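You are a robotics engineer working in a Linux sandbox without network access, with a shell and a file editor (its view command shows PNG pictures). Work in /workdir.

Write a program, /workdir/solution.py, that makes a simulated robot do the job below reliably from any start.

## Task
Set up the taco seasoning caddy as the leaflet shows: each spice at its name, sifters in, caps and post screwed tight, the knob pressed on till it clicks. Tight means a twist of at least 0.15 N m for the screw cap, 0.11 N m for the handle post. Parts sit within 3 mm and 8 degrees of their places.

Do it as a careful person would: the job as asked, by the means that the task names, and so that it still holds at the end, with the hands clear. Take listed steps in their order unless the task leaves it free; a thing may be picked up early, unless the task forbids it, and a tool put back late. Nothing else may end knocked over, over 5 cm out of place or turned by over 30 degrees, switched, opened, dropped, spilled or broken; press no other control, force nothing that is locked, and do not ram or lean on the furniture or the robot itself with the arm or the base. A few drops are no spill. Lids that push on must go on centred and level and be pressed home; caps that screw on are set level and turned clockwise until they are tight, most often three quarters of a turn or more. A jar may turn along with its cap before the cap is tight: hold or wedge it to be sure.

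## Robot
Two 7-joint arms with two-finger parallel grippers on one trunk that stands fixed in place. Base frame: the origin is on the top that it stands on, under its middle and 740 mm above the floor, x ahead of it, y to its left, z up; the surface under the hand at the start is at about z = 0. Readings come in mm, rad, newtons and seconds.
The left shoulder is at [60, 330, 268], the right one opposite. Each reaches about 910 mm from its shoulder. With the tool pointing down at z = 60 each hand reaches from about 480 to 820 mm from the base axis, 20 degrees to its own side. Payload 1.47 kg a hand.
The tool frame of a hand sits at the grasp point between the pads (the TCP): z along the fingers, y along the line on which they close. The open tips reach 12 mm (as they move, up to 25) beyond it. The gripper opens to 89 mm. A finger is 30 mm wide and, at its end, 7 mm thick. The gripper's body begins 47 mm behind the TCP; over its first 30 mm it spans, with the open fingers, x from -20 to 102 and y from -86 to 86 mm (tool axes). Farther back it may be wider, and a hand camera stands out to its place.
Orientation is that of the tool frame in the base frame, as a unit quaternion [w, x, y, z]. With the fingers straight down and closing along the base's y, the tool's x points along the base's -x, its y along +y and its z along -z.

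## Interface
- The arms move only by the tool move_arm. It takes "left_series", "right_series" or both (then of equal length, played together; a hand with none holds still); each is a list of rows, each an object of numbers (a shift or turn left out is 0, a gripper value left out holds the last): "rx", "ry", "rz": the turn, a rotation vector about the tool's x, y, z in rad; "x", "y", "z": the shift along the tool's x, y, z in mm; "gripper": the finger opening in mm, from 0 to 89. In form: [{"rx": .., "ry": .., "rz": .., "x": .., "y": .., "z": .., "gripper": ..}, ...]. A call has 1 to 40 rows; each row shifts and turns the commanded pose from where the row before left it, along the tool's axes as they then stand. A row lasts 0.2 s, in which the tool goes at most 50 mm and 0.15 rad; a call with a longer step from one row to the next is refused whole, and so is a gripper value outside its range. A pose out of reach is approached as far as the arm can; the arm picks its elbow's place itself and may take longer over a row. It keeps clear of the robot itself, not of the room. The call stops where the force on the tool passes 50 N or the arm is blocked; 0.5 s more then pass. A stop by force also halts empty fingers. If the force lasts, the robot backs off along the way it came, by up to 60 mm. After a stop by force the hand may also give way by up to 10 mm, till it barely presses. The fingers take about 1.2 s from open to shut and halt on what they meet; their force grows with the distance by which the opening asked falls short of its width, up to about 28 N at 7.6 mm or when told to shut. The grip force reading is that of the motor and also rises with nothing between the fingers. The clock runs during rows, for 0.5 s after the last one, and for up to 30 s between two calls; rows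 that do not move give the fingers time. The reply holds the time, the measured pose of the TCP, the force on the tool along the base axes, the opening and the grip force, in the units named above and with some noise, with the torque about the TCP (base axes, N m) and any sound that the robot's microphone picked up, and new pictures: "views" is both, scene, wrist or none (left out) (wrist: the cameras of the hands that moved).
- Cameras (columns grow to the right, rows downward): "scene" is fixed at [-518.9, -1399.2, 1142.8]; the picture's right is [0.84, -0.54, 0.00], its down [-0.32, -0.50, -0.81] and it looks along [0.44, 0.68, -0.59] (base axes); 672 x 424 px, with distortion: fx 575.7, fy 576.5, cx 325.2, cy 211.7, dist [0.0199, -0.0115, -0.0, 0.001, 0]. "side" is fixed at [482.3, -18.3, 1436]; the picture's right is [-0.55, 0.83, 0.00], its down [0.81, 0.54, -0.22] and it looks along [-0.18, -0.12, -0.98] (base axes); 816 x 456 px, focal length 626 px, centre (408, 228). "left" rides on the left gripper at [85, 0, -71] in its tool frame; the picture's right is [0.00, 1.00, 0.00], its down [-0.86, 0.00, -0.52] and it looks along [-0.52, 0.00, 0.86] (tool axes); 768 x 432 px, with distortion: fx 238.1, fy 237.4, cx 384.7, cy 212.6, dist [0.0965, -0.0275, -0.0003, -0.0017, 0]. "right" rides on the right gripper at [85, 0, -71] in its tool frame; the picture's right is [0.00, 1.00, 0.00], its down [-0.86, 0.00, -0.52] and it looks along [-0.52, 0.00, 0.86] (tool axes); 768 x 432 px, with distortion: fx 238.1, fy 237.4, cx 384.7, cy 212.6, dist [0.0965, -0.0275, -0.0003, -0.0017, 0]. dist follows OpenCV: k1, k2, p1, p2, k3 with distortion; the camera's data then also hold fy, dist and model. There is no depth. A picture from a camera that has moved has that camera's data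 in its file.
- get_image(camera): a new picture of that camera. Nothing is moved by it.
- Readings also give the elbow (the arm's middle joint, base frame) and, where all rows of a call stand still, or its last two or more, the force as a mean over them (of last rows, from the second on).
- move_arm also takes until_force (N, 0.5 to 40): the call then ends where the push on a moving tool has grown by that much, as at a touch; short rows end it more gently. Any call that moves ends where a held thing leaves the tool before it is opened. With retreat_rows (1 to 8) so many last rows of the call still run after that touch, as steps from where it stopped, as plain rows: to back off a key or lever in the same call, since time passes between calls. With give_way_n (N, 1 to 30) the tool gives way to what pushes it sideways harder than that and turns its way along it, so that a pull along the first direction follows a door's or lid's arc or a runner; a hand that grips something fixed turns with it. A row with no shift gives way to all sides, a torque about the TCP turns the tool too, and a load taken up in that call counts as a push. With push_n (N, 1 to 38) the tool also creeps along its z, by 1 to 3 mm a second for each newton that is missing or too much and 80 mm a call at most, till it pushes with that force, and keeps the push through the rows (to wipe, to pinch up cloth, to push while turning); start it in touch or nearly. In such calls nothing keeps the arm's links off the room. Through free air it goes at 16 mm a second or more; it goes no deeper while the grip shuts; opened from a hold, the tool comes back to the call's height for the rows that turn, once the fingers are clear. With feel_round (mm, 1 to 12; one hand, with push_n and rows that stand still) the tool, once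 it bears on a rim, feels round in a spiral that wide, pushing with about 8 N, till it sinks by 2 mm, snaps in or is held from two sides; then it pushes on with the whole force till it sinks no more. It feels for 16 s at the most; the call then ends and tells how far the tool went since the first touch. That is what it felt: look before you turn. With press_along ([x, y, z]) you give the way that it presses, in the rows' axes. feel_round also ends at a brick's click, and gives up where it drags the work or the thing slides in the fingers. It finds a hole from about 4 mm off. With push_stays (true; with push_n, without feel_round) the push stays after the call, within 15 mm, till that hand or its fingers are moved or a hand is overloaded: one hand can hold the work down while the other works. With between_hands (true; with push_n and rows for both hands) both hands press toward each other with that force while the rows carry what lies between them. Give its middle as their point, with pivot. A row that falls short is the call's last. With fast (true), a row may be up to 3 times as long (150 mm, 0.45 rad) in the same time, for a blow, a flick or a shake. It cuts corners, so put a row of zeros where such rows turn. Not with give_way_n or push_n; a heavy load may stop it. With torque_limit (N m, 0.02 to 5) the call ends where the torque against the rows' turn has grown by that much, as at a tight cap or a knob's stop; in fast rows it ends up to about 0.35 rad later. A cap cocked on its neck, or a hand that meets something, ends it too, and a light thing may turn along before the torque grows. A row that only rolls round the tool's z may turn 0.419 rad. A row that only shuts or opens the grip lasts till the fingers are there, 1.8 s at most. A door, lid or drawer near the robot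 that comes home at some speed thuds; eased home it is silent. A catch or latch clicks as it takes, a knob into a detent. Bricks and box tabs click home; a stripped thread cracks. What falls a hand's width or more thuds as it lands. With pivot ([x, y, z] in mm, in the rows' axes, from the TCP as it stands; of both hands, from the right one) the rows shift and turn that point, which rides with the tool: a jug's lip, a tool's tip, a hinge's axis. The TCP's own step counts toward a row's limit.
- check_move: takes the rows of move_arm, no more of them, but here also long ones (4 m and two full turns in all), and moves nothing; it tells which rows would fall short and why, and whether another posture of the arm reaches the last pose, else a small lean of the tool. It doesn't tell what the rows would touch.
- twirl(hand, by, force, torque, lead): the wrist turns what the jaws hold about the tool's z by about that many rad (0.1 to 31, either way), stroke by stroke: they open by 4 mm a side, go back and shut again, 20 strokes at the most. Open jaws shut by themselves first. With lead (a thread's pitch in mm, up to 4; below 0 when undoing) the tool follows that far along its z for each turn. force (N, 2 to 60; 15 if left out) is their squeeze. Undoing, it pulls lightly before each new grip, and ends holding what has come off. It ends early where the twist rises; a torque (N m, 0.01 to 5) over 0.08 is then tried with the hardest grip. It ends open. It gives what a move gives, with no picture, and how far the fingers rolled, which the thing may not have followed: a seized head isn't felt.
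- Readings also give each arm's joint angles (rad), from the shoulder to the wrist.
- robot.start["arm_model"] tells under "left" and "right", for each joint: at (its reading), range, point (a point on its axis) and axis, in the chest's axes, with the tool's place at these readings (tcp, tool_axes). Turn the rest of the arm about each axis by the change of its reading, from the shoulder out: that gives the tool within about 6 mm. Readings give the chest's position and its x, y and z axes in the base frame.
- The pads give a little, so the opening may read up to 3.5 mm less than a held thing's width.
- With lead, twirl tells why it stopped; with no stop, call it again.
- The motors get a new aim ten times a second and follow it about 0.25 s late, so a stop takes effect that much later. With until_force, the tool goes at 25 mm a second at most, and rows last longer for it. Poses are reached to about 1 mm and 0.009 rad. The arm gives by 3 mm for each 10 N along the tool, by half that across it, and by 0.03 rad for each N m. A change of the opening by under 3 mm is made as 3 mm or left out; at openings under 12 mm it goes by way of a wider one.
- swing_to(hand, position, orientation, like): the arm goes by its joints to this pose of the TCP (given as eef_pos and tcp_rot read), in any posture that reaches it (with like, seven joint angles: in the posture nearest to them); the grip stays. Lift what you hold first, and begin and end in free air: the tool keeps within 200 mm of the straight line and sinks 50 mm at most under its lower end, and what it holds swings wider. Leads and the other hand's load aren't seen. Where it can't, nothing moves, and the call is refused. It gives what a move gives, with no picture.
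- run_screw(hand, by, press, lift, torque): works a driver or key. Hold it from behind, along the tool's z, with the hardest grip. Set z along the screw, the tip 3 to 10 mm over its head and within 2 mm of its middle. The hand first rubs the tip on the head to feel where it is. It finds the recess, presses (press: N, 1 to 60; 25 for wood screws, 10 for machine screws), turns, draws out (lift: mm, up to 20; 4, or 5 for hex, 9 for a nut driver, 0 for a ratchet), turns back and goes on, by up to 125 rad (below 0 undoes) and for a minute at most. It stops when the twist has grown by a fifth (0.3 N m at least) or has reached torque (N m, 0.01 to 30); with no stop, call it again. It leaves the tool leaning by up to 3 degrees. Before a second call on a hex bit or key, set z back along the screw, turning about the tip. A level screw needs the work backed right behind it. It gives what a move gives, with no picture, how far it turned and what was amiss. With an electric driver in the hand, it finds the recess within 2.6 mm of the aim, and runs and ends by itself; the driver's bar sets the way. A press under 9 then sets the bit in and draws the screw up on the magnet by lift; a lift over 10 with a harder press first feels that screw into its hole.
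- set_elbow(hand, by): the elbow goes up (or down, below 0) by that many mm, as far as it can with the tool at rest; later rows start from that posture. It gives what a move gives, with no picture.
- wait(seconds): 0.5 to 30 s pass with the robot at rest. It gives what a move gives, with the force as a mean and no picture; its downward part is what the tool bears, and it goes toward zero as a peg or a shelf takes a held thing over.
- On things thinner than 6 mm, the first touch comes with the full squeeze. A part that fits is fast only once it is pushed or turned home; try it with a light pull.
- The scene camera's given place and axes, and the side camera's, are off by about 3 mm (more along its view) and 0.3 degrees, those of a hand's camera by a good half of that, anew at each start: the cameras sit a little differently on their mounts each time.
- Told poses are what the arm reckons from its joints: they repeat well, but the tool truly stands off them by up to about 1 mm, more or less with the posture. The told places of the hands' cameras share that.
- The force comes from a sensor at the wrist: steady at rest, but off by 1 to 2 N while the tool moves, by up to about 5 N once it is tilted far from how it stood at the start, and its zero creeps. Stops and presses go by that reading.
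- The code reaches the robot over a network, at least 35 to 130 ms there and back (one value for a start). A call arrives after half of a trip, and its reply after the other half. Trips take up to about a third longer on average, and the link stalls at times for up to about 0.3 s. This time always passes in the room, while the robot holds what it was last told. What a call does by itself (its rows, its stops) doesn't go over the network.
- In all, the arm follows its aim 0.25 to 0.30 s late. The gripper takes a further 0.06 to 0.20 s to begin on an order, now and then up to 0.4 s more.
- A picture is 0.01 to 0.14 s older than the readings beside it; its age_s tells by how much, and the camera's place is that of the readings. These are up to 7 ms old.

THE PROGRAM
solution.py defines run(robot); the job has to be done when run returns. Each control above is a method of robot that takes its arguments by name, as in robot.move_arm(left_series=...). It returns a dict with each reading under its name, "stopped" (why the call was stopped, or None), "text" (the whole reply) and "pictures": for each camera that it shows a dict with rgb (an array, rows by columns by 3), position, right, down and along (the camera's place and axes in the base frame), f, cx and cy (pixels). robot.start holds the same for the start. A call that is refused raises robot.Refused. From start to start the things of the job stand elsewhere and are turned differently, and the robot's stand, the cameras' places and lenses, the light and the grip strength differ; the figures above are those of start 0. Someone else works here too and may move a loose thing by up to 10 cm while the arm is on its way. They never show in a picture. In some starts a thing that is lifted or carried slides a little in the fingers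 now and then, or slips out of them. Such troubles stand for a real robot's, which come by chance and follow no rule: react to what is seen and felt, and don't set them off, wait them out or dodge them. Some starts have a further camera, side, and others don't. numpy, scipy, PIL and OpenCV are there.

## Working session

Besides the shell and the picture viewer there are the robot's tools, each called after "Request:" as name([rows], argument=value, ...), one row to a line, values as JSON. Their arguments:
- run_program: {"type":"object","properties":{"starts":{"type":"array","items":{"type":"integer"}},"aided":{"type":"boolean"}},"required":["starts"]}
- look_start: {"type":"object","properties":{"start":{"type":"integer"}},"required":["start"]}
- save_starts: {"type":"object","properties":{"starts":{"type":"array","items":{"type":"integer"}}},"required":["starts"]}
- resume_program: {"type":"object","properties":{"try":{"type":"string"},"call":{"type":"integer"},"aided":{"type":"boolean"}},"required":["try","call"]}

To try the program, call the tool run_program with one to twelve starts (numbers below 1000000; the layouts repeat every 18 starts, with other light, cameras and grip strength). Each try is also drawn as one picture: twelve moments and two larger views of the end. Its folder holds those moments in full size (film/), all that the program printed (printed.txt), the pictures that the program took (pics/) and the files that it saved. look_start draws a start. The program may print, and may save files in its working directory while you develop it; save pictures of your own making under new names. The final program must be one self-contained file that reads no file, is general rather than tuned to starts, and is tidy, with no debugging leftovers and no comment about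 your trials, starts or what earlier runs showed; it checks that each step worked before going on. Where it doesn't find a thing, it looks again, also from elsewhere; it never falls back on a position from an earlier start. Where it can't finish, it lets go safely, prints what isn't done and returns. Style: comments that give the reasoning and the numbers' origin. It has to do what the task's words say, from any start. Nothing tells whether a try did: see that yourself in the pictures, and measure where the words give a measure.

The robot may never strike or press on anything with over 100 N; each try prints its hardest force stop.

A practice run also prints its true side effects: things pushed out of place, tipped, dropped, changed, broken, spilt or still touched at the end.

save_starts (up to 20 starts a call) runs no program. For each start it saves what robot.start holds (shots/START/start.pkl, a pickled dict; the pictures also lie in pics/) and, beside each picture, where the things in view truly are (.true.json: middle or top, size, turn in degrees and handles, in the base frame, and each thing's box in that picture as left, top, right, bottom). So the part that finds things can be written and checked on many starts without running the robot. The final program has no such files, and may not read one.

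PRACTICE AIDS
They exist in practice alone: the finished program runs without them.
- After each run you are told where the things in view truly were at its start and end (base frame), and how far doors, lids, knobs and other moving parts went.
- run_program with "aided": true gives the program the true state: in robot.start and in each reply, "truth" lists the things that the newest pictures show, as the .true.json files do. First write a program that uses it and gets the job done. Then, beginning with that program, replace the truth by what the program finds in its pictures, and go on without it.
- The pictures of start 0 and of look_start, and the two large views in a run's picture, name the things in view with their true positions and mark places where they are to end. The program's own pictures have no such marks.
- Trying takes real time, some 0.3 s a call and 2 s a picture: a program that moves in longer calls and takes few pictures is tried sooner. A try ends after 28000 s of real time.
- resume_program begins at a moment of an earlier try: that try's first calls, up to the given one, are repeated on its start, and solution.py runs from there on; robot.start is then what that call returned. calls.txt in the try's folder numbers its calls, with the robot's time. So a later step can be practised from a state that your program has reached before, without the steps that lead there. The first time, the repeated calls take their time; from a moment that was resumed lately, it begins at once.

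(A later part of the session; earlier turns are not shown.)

View /workdir/tmp/a.png

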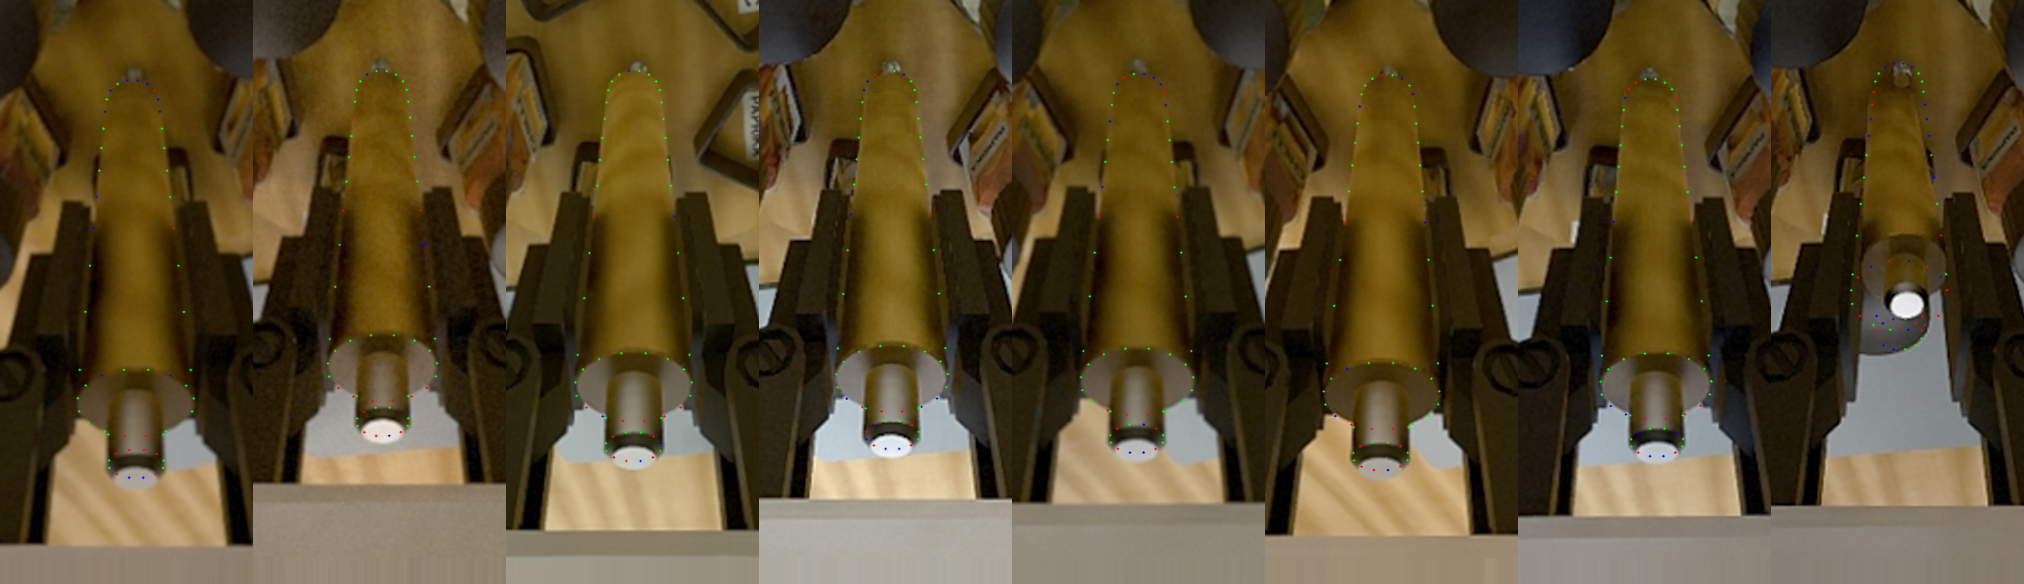

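```bash
cd /workdir; ls; wc -l src/*.py
```

```text
base.py
build.sh
dev.py
devexp.py
ed.py
exp.py
fake.py
fit0.py
geo.py
kin.py
lg.sh
lv.sh
mont.py
pics
pk.py
runs
shots
sol.py
solution.py
src
start0
summ.py
summ.txt
t0.py
t1.py
t10.py
t11.py
t12.py
t13.py
t14.py
t15.py
t16.py
t17.py
t18.py
t19.py
t2.py
t3.py
t4.py
t5.py
t6.py
t7.py
t8.py
t9.py
tj.py
tl.py
tmp
   89 src/00_head.py
   36 src/10_edges.py
   86 src/15_models.py
  200 src/20_shot.py
  176 src/30_find.py
  184 src/40_arm.py
  125 src/50_room.py
  267 src/60_plan.py
  177 src/70_look.py
  292 src/80_work.py
  160 src/90_job.py
 1792 total
```

```bash
cd /workdir; cat src/00_head.py src/10_edges.py src/15_models.py src/20_shot.py
```

```text
"""Sets up the taco seasoning caddy.

Lengths are in mm, angles in rad (unless written in degrees), forces in N, all in the base frame.
"""
import functools
import itertools

import cv2
import numpy as np
from PIL import Image, ImageDraw, ImageFont
from scipy.optimize import linear_sum_assignment
from scipy.spatial.transform import Rotation

UP = np.array([0.0, 0.0, 1.0])
DEG = np.pi / 180


# ---------------------------------------------------------------- geometry

def turn(vector):
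    """The rotation matrix (or stack of them) for a rotation vector."""
    return Rotation.from_rotvec(np.array(vector, float)).as_matrix()


def turn_vector(matrix):
    return Rotation.from_matrix(matrix).as_rotvec()


def about_z(angle):
    return turn(np.multiply.outer(angle, UP))


def norm(v):
    return np.linalg.norm(v, axis=-1)


def unit(v):
    return v / np.maximum(norm(v), 1e-9)[..., None]


def wrap(angle):
    return (angle + np.pi) % (2 * np.pi) - np.pi


def bearing(v):
    return np.arctan2(v[1], v[0])


def pose(p=(0, 0, 0), R=np.eye(3)):
    """A 4 x 4 pose."""
    T = np.eye(4)
    T[:3, :3], T[:3, 3] = R, p
    return T


def apply(T, points):
    return np.asarray(points) @ T[:3, :3].T + T[:3, 3]


def shifted(T, by):
    return pose(T[:3, 3] + by, T[:3, :3])


def tilt(T):
    """The angle between a pose's z and the vertical."""
    return np.arccos(np.clip(T[2, 2], -1, 1))


def grid(*axes):
    return np.stack(np.meshgrid(*axes, indexing='ij'), -1).reshape(-1, len(axes))


def circle(radius, n=24, centre=(0, 0)):
    a = np.arange(n) * 2 * np.pi / n
    return radius * np.c_[np.cos(a), np.sin(a)] + centre


def oblong(half_x, half_y, radius=0.0, n=1):
    """A counter-clockwise rectangle; each corner is rounded with n straight pieces."""
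    corners = []
    for k, (sx, sy) in enumerate(((1, 1), (-1, 1), (-1, -1), (1, -1))):
        a = (k + np.linspace(0, 1, n + 1 if radius else 1)) * np.pi / 2
        corners.append(np.c_[sx * (half_x - radius) + radius * np.cos(a), sy * (half_y - radius) + radius * np.sin(a)])
    return np.vstack(corners)


def at_height(outline, z):
    return np.c_[outline, np.full(len(outline), z)]


# ---------------------------------------------------------------- edge models
# A model is a table with a row for each short piece of edge: its middle (0:3), its direction times
# its length (3:6), the normals of the faces to its left (6:9) and right (9:12), and then how it
# looks: weight and contrast as an outline (12, 13) and as an inner edge (14, 15). Contrast is +1
# where the thing (or the left face) is the darker side, -1 where it is the lighter, 0 if unknown.

def pieces(start, end, left, right, looks, spacing):
    rows = []
    for a, b, l, r in zip(*np.broadcast_arrays(start, end, left, right)):
        n = max(1, round(norm(b - a) / spacing))
        rows += [np.r_[a + (b - a) * (i + 0.5) / n, (b - a) / n, l, r, looks] for i in range(n)]
    return np.array(rows)


def prism(outline, bottom, top, tone=0, weights=(1, 1, 1), inner=(0, 0, 0), spacing=7):
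    """The edges of an upright prism; weights and inner go with its (bottom rim, sides, top rim)."""
    low, high = at_height(outline, bottom), at_height(outline, top)
    out = np.cross(unit(np.roll(low, -1, 0) - low), UP)
    ends = ((low, np.roll(low, -1, 0), out, -UP), (low, high, np.roll(out, 1, 0), out),
            (high, np.roll(high, -1, 0), UP, out))
    return np.vstack([pieces(*e, (w, tone, i, 0), spacing) for e, w, i in zip(ends, weights, inner) if w or i])


def marking(outline, z, tone, weight=1.0, spacing=7):
    """The border of a darker (+1) or lighter (-1) patch on a face that looks up."""
    p = at_height(outline, z)
    return pieces(p, np.roll(p, -1, 0), UP, UP, (0, 0, weight, tone), spacing)


def placed(model, T):
    rows = model.copy()
    rows[:, :12] = (model[:, :12].reshape(-1, 3) @ T[:3, :3].T).reshape(-1, 12)
    rows[:, :3] += T[:3, 3]
    return rows


# ---------------------------------------------------------------- the things (measured on the product)
# A part's frame has its origin in the middle of its foot, z up its axis. The caddy's origin lies on
# the table under its stud, x towards a pocket.

FLOOR = 22.0            # height of the pockets' floor
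MAT = 7.0               # thickness of the two mats
POCKETS = [pose(R=about_z(k * 72 * DEG)) @ pose((66, 0, FLOOR)) for k in range(5)]


def caddy_model():
    pocket = np.vstack([prism(oblong(24.8, 24.8, 6.5, 2), 0, 16, 1, (1, 0, 1), spacing=12),
                        prism(oblong(21.8, 21.8, 4, 2)[::-1], 0, 16, 1, (1, 0, 1), spacing=12),
                        marking(oblong(8, 29) + (36, 0), 0, -1, spacing=12)])
    return np.vstack([placed(pocket, T) for T in POCKETS] + [marking(circle(115, 48), FLOOR, 0, 0.5, 20)])


def jar_model():
    """Clear glass: what shows is the body as far up as the spice goes, the mouth and the four labels."""
    label = marking(oblong(14.15, 6.6), 21.0, -1, 2, 5)
    on_face = pose((0, 0, 40.2), turn((90 * DEG, 0, 0)))
    return np.vstack([prism(oblong(20.5, 20.5, 6, 2), 0.3, 57.5, 0, (1, 1, 0), (0.3, 0, 0)), marking(circle(15.2, 16), 82.5, 0, 0.5),
                      prism(oblong(19.6, 19.6, 4, 2), 0, 57.5, 0, (0, 0, 0.7), (0, 0, 0.7))]
                     + [placed(label, pose(R=about_z(k * 90 * DEG)) @ on_face) for k in range(4)])


def jar_skin():
    """The spice shows from above, and on each side below the label."""
    side = grid((19,), (-8, 8), (14, 24), (1,), (0,), (0,)).reshape(-1, 3)
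    return np.vstack([grid((-8, 0, 8), (-8, 0, 8), (56,), (0,), (0,), (1,))]
                     + [(side @ about_z(k * 90 * DEG)).reshape(-1, 6) for k in range(4)])


def underside(radius, z, tone):
    """A ring on a face that looks down."""
    return placed(marking(circle(radius, 20), -z, tone), FLIPPED)


class Kind:
    """One kind of part.

    Its looks: model; tints, its colours as Shot.tint gives them; skin, the points at which to read
    them, each with the way it faces (zero: any way); clear, the least edge support of a true find.
    Its grasp: width between the pads; pinch, the height on it that they close on; depth, how far
    the tips go past that; lean, the most the tool may lean against its axis when it is put in.
    Its seat, as heights of its foot over the table: rim, where it stops if it misses; rest, where
    it stops if it goes in, give or take slack; home, where it ends.
    Its thread: lead, and torque, 1.6 times the task's, which covers the sensor's error."""

    def __init__(self, name, count, outline, height, skin, tints, **more):
        self.name, self.count, self.outline, self.height, self.tints = name, count, outline, height, np.array(tints)
        self.radius, self.square = outline[:, 0].max(), name == 'shaker'
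        self.flat = height < 2 * self.radius
        self.skin = np.pad(skin, ((0, 0), (0, 6 - skin.shape[1])))
        self.hull = np.vstack([at_height(outline, 0), at_height(outline, height)])
        self.middle = np.array([0, 0, height / 2])
        self.__dict__.update(more)


FLIPPED = pose(R=turn((np.pi, 0, 0)))
CADDY = caddy_model()
# The leaflet is a tent card, 418 wide; its face rises 300 mm at 60 degrees from its foot, the origin.
LEAFLET_HULL = np.array([(x, y, z) for y in (-209, 209) for x, z in ((0, 0), (150, 260), (195, 0))], float)
LEAFLET = placed(marking(oblong(150, 209) + (150, 0), 0, -1, spacing=15), pose(R=turn((0, -60 * DEG, 0))))
MATS = ((130, 115), (135, 115))         # half sizes of the white mat and the blue one
SPICES = dict(CHILLI=(-0.57, 0.72, 0.26), PAPRIKA=(-0.37, 0.44, 0.68), CUMIN=(-0.49, 0.02, 0.15),
              GARLIC=(0.41, -0.21, -0.43), OREGANO=(-0.31, -0.37, 0.09))

SHAKER = Kind('shaker', 5, oblong(21, 21, 5), 82, jar_skin(), list(SPICES.values()), model=jar_model(), clear=0.18,
              width=42, pinch=48, depth=10, lean=40 * DEG, rim=38, rest=22, home=22, slack=7)
SIFTER = Kind('sifter', 5, circle(17.2, 12), 13.5, at_height(circle(13, 9), 11), [(0.65, -0.25, -0.68)],
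              model=np.vstack([prism(circle(17.25), 7.5, 13.7, -1, (0.7, 0.7, 1), (0, 0, 0.5)),
                               marking(circle(1.75, 6), 13.7, 1), underside(14.4, 0, -1), underside(10.2, 0, 1)]), clear=0.36,
              width=33.5, pinch=10, depth=5, lean=40 * DEG, rim=104, rest=100.5, home=96.5, slack=2)
CAP = Kind('cap', 5, circle(21.5, 12), 23, at_height(circle(11, 9), 12), [(-1.3, -0.2, -0.59)],
           model=np.vstack([prism(circle(21.4), 0.3, 23, 1, inner=(0, 0, 0.3)), underside(18.5, 0, 1)]), clear=0.36,
           width=42.5, pinch=13, depth=7, lean=45 * DEG, rim=108, rest=95.7, home=90, slack=4, torque=0.25, lead=3)
POST = Kind('post', 1, circle(11, 12), 137, grid((0,), (0,), np.linspace(20, 115, 9)), [(-0.27, 0.05, 0.41)],
            model=np.vstack([prism(circle(10.9, 16), 0.5, 126.5, 0, (2, 1, 1), spacing=14),
                             prism(circle(4.8, 12), 127, 136.5, 0, (0, 1, 1), (0, 0, 1))]), clear=0.3,
            width=22, pinch=100, depth=17, lean=15 * DEG, rim=36.4, rest=26, home=22, slack=4, torque=0.18, lead=1.25)
KNOB = Kind('knob', 1, circle(18, 12), 24, at_height(circle(10, 9), 12), [(-0.62, 0.99, 0.55)],
            model=np.vstack([prism(circle(18), 0, 24, 0), underside(5, 0, 1)]), clear=0.36,
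            width=36, pinch=13, depth=6, lean=40 * DEG, rim=159, rest=148.2, home=147, slack=4)
KINDS = (SHAKER, SIFTER, CAP, POST, KNOB)


# ---------------------------------------------------------------- pictures and model fitting

def sample(image, uv):
    """Bilinear look-up at any array of pixel positions; zero outside the picture."""
    flat = np.float32(uv).reshape(-1, 2)
    rows = -(-len(flat) // 1024)
    padded = np.resize(flat, (rows, 1024, 2)) if rows > 1 else flat[None]
    out = cv2.remap(image, padded, None, cv2.INTER_LINEAR)
    return out.reshape(-1, *image.shape[2:])[:len(flat)].reshape(*uv.shape[:-1], *image.shape[2:])


def finger_reach(opening):
    """How far the tips stand beyond the TCP: 12 mm when open, more as their 55 mm links swing in."""
    return np.sqrt(55.0 ** 2 - (opening / 2 - 9.0) ** 2) - 30.0


class Camera:
    """What is learnt about one hand camera: how it really sits on its mount, and its colour cast."""

    def __init__(self):
        self.mount = np.eye(4)
        self.wood = None


class Shot:
    """One undistorted picture of a hand camera, with its edge maps."""

    def __init__(self, picture, camera, tool, opening):
        self.camera, self.tool = camera, tool
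        self.f = np.array([picture['f'], picture.get('fy', picture['f'])], np.float32)
        self.centre = np.array([picture['cx'], picture['cy']], np.float32)
        K = np.array([[self.f[0], 0, self.centre[0]], [0, self.f[1], self.centre[1]], [0, 0, 1.0]])
        size = picture['rgb'].shape[1::-1]
        maps = cv2.initUndistortRectifyMap(K, np.array(picture.get('dist', [0] * 5), float), None, K, size, cv2.CV_32FC1)
        self.rgb = cv2.remap(picture['rgb'], *maps, cv2.INTER_CUBIC, borderMode=cv2.BORDER_REPLICATE)
        R = Rotation.from_matrix([picture['right'], picture['down'], picture['along']]).as_matrix()
        self.told = pose(-R @ np.array(picture['position'], float), R)
        self.soft = cv2.GaussianBlur(self.rgb, (0, 0), 1.2)
        self.levels = self.edge_maps()
        self.clear = self.beside_gripper(opening) & (maps[0] > 2) & (maps[0] < size[0] - 3) \
            & (maps[1] > 2) & (maps[1] < size[1] - 3)
        self.hide([])

    @property
    def view(self):
        """Takes base coordinates to camera coordinates."""
        return self.camera.mount @ self.told

    @property
    def eye(self):
        return np.linalg.inv(self.view)[:3, 3]

    def pixels(self, points):
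        q = apply(self.view, points)
        return q[..., :2] / np.maximum(q[..., 2:], 1) * self.f + self.centre

    def edge_maps(self):
        """Per pixel: the brightness gradient, and the colour gradient with its angle doubled (which
        drops its sign). Both are divided by their neighbourhood's strongest, so that faint and strong
        edges count alike whatever the exposure. Three coarser levels serve the wide searches."""
        smooth = cv2.GaussianBlur(np.float32(self.rgb), (0, 0), 0.8)
        # Shadows change brightness and not hue, so the two hue channels count more.
        mixed = cv2.transform(smooth, np.array([[0.33, 0.34, 0.33], [0.7, -0.7, 0], [0.3, 0.3, -0.6]]))
        gx, gy = (cv2.Sobel(mixed, -1, dx, 1 - dx, scale=0.125) for dx in (1, 0))
        total = np.ones((1, 3))
        cos2, sin2 = cv2.transform(gx * gx - gy * gy, total), cv2.transform(2 * gx * gy, total)
        strength = np.sqrt(cv2.magnitude(cos2, sin2)) + 1e-3
        # The floor is the grain and the wood's figure: 0.8 grey levels a pixel, plus 2.5 %.
        scale = cv2.blur(cv2.dilate(strength, np.ones((5, 5))) + 0.025 * mixed[..., 0], (3, 3)) + 0.8
        level = cv2.merge([gx[..., 0] / scale, gy[..., 0] / scale, cos2 / strength / scale, sin2 / strength / scale])
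        levels = [np.int16(level * 1000)]
        for _ in range(3):
            level = cv2.pyrDown(level)
            # Thin edges fade as they spread; the gain brings them back to full strength.
            levels.append(np.int16(level * 1000 * 1.5 ** len(levels)))
        return levels

    def beside_gripper(self, opening):
        mask = np.ones(self.rgb.shape[:2], np.uint8)
        half, tip = opening / 2, finger_reach(opening)
        finger = grid((-16, 16), (half - 0.5, half + 13), (tip + 1, tip - 50))
        links = grid((-13, 13), (half + 5, half + 26), (tip - 36, tip - 50))
        links = np.vstack([links, grid((-15, 15), (30, 58 + half / 2), (-50,))])
        body = grid((-20, 36), (-62, 62), (-47, -62))
        for points in (finger, finger * (1, -1, 1), links, links * (1, -1, 1), body):
            self.fill(mask, apply(self.tool, points), 0)
        return cv2.erode(mask, np.ones((9, 5))) > 0

    def fill(self, image, points, value):
        uv = np.int32(np.clip(self.pixels(points), -4000, 4000).round())
        cv2.fillConvexPoly(image, cv2.convexHull(uv), value)

    def hide(self, hulls):
        """Notes how far one can see at each pixel, given the corner points of things in the way."""
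        depth = np.full(self.clear.shape, 5000, np.int16)
        far = [apply(self.view, h)[:, 2] for h in hulls]
        for i in np.argsort([-z.mean() for z in far]):
            if far[i].min() > 10:
                self.fill(depth, hulls[i], int(far[i].mean()))
        self.depth = depth * self.clear

    def in_field(self, points, radius):
        q = apply(self.view, points)
        return (np.abs(q[..., :2]) < q[..., 2:] * self.centre / self.f + 1.5 * radius).all(-1)

    def sees(self, uv, depth):
        h, w = self.depth.shape
        u, v = np.clip(uv[..., 0], 0, w - 1).astype(int), np.clip(uv[..., 1], 0, h - 1).astype(int)
        return (depth > 20) & (depth < self.depth[v, u])

    def tint(self, points):
        """The colour at these points as (brightness, red over green, yellow over blue), in logarithms
        and relative to the table's wood, which takes out the exposure and the cast. NaN where hidden."""
        uv = self.pixels(points)
        f = np.log((sample(self.soft, uv) + 8.0) / (self.camera.wood + 8))
        f = f @ np.array([[1 / 3, 1, 0.5], [1 / 3, -1, 0.5], [1 / 3, 0, -1]])
        return np.where(self.sees(uv, apply(self.view, points)[..., 2])[..., None], f, np.nan)

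    def project(self, model, T):
        """The model's pieces for a stack of model-to-camera poses: pixel, normal, weight, contrast."""
        model, R, t = np.float32(model), np.float32(T[:, :3, :3]), np.float32(T[:, None, :3, 3])
        eye = -(t @ R)[:, 0]
        left, right = (eye @ n.T > (n * model[:, :3]).sum(1) for n in (model[:, 6:9], model[:, 9:12]))
        q, d = model[:, :3] @ R.transpose(0, 2, 1) + t, model[:, 3:6] @ R.transpose(0, 2, 1)
        z = np.maximum(q[..., 2:], 1)
        uv = q[..., :2] / z
        along = (d[..., :2] - uv * d[..., 2:]) * (self.f / z)
        length = np.hypot(along[..., 0], along[..., 1]) + 1e-6
        normal = np.stack([-along[..., 1] / length, along[..., 0] / length], -1)
        uv = uv * self.f + self.centre
        both = left & right
        weight = ((left ^ right) * model[:, 12] + both * model[:, 14]) * length * self.sees(uv, z[..., 0])
        return uv, normal, weight, (np.float32(left) - right) * model[:, 13] + both * model[:, 15]

    def response(self, uv, normal, contrast, level=0):
        """How well the picture shows such an edge there, from -1 to 1."""
        m = sample(self.levels[level], uv / 2 ** level) * np.float32(0.001)
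        nx, ny = normal[..., 0], normal[..., 1]
        return np.where(contrast != 0, contrast * (m[..., 0] * nx + m[..., 1] * ny),
                        m[..., 2] * (nx * nx - ny * ny) + m[..., 3] * 2 * nx * ny)


def support(model, poses, shots, level=0):
    """For each pose: the mean response along the model's visible edges, and the root of their length
    in pixels. The first says how well it fits; the product of the two, how sure that is."""
    total, length = np.zeros(len(poses)), np.zeros(len(poses))
    for shot in shots:
        T = shot.view @ poses
        near = np.flatnonzero(shot.in_field(poses[:, :3, 3], norm(model[:, :3]).max()))
        for i in np.array_split(near, len(near) // 600 + 1) if len(near) else []:
            uv, normal, weight, contrast = shot.project(model, T[i])
            total[i] += (weight * shot.response(uv, normal, contrast, level)).sum(1)
            length[i] += weight.sum(1)
    # 30 pixels of doubt keep a pose of which hardly anything shows from scoring well.
    return total / (length + 30), np.sqrt(length)


def fit(model, T, shots, spread, reaches=(4, 3, 2, 1.5, 1, 1), pivot=0.0, axes=np.eye(3)):
    """Pulls the model onto the nearest edges in the shots, by Gauss-Newton steps.

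    spread says how far the pose may be off: 3 shifts, 3 turns (along the given axes, about the
    point at the height pivot on the model's z), and optionally 6 more for the camera's mount.
    A zero holds that freedom fast. reaches are the search ranges of the rounds, in pixels.
    Returns the pose and the change of the mount."""
    spread = np.r_[spread, np.zeros(12 - len(spread))]
    free = np.eye(12)[spread > 0] * spread[spread > 0, None]
    centre = apply(T, (0, 0, pivot))

    def poses(x):
        d = x @ free
        moves, mounts = np.tile(np.eye(4), (2, len(d), 1, 1))
        moves[:, :3, :3], mounts[:, :3, :3] = turn(d[:, 3:6] @ axes.T), turn(d[:, 9:])
        moves[:, :3, 3], mounts[:, :3, 3] = centre - moves[:, :3, :3] @ centre + d[:, :3] @ axes.T, d[:, 6:9]
        return moves @ T, mounts

    x, nudge = np.zeros(len(free)), 0.02
    for reach in reaches:
        things, mounts = poses(x + nudge * np.eye(len(x) + 1, len(x), -1))
        offsets = np.float32(np.linspace(-1, 1, 17) * (1.5 * reach + 0.5))
        H, g = np.eye(len(x)), -x
        for shot in shots:
            uv, normal, weight, contrast = shot.project(model, mounts @ shot.view @ things)
            on = weight[0] > 0
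            if not on.any():
                continue
            uv, normal, weight, contrast = uv[:, on], normal[0, on], weight[0, on], contrast[0, on]
            J = ((uv[1:] - uv[0]) * normal).sum(-1).T / nudge
            profile = shot.response(uv[0, :, None] + offsets[:, None] * normal[:, None], normal[:, None], contrast[:, None])
            rows = np.arange(len(profile))
            k = np.clip((profile * np.exp(-0.3 * (offsets / reach) ** 2)).argmax(1), 1, len(offsets) - 2)
            a, b, c = profile[rows, k - 1], profile[rows, k], profile[rows, k + 1]
            miss = offsets[k] + (offsets[1] - offsets[0]) * np.clip((c - a) / np.maximum(4 * b - 2 * a - 2 * c, 1e-3), -1, 1)
            # One independent measure for each 10 pixels of clear edge, good to half the reach.
            w = 0.4 * weight * np.maximum(b - 0.1, 0) / (reach ** 2 + 2 * miss ** 2)
            H, g = H + J.T @ (J * w[:, None]), g + J.T @ (w * miss)
        x = x + np.linalg.solve(H, g)
    things, mounts = poses(x[None])
    return things[0], mounts[0]
```

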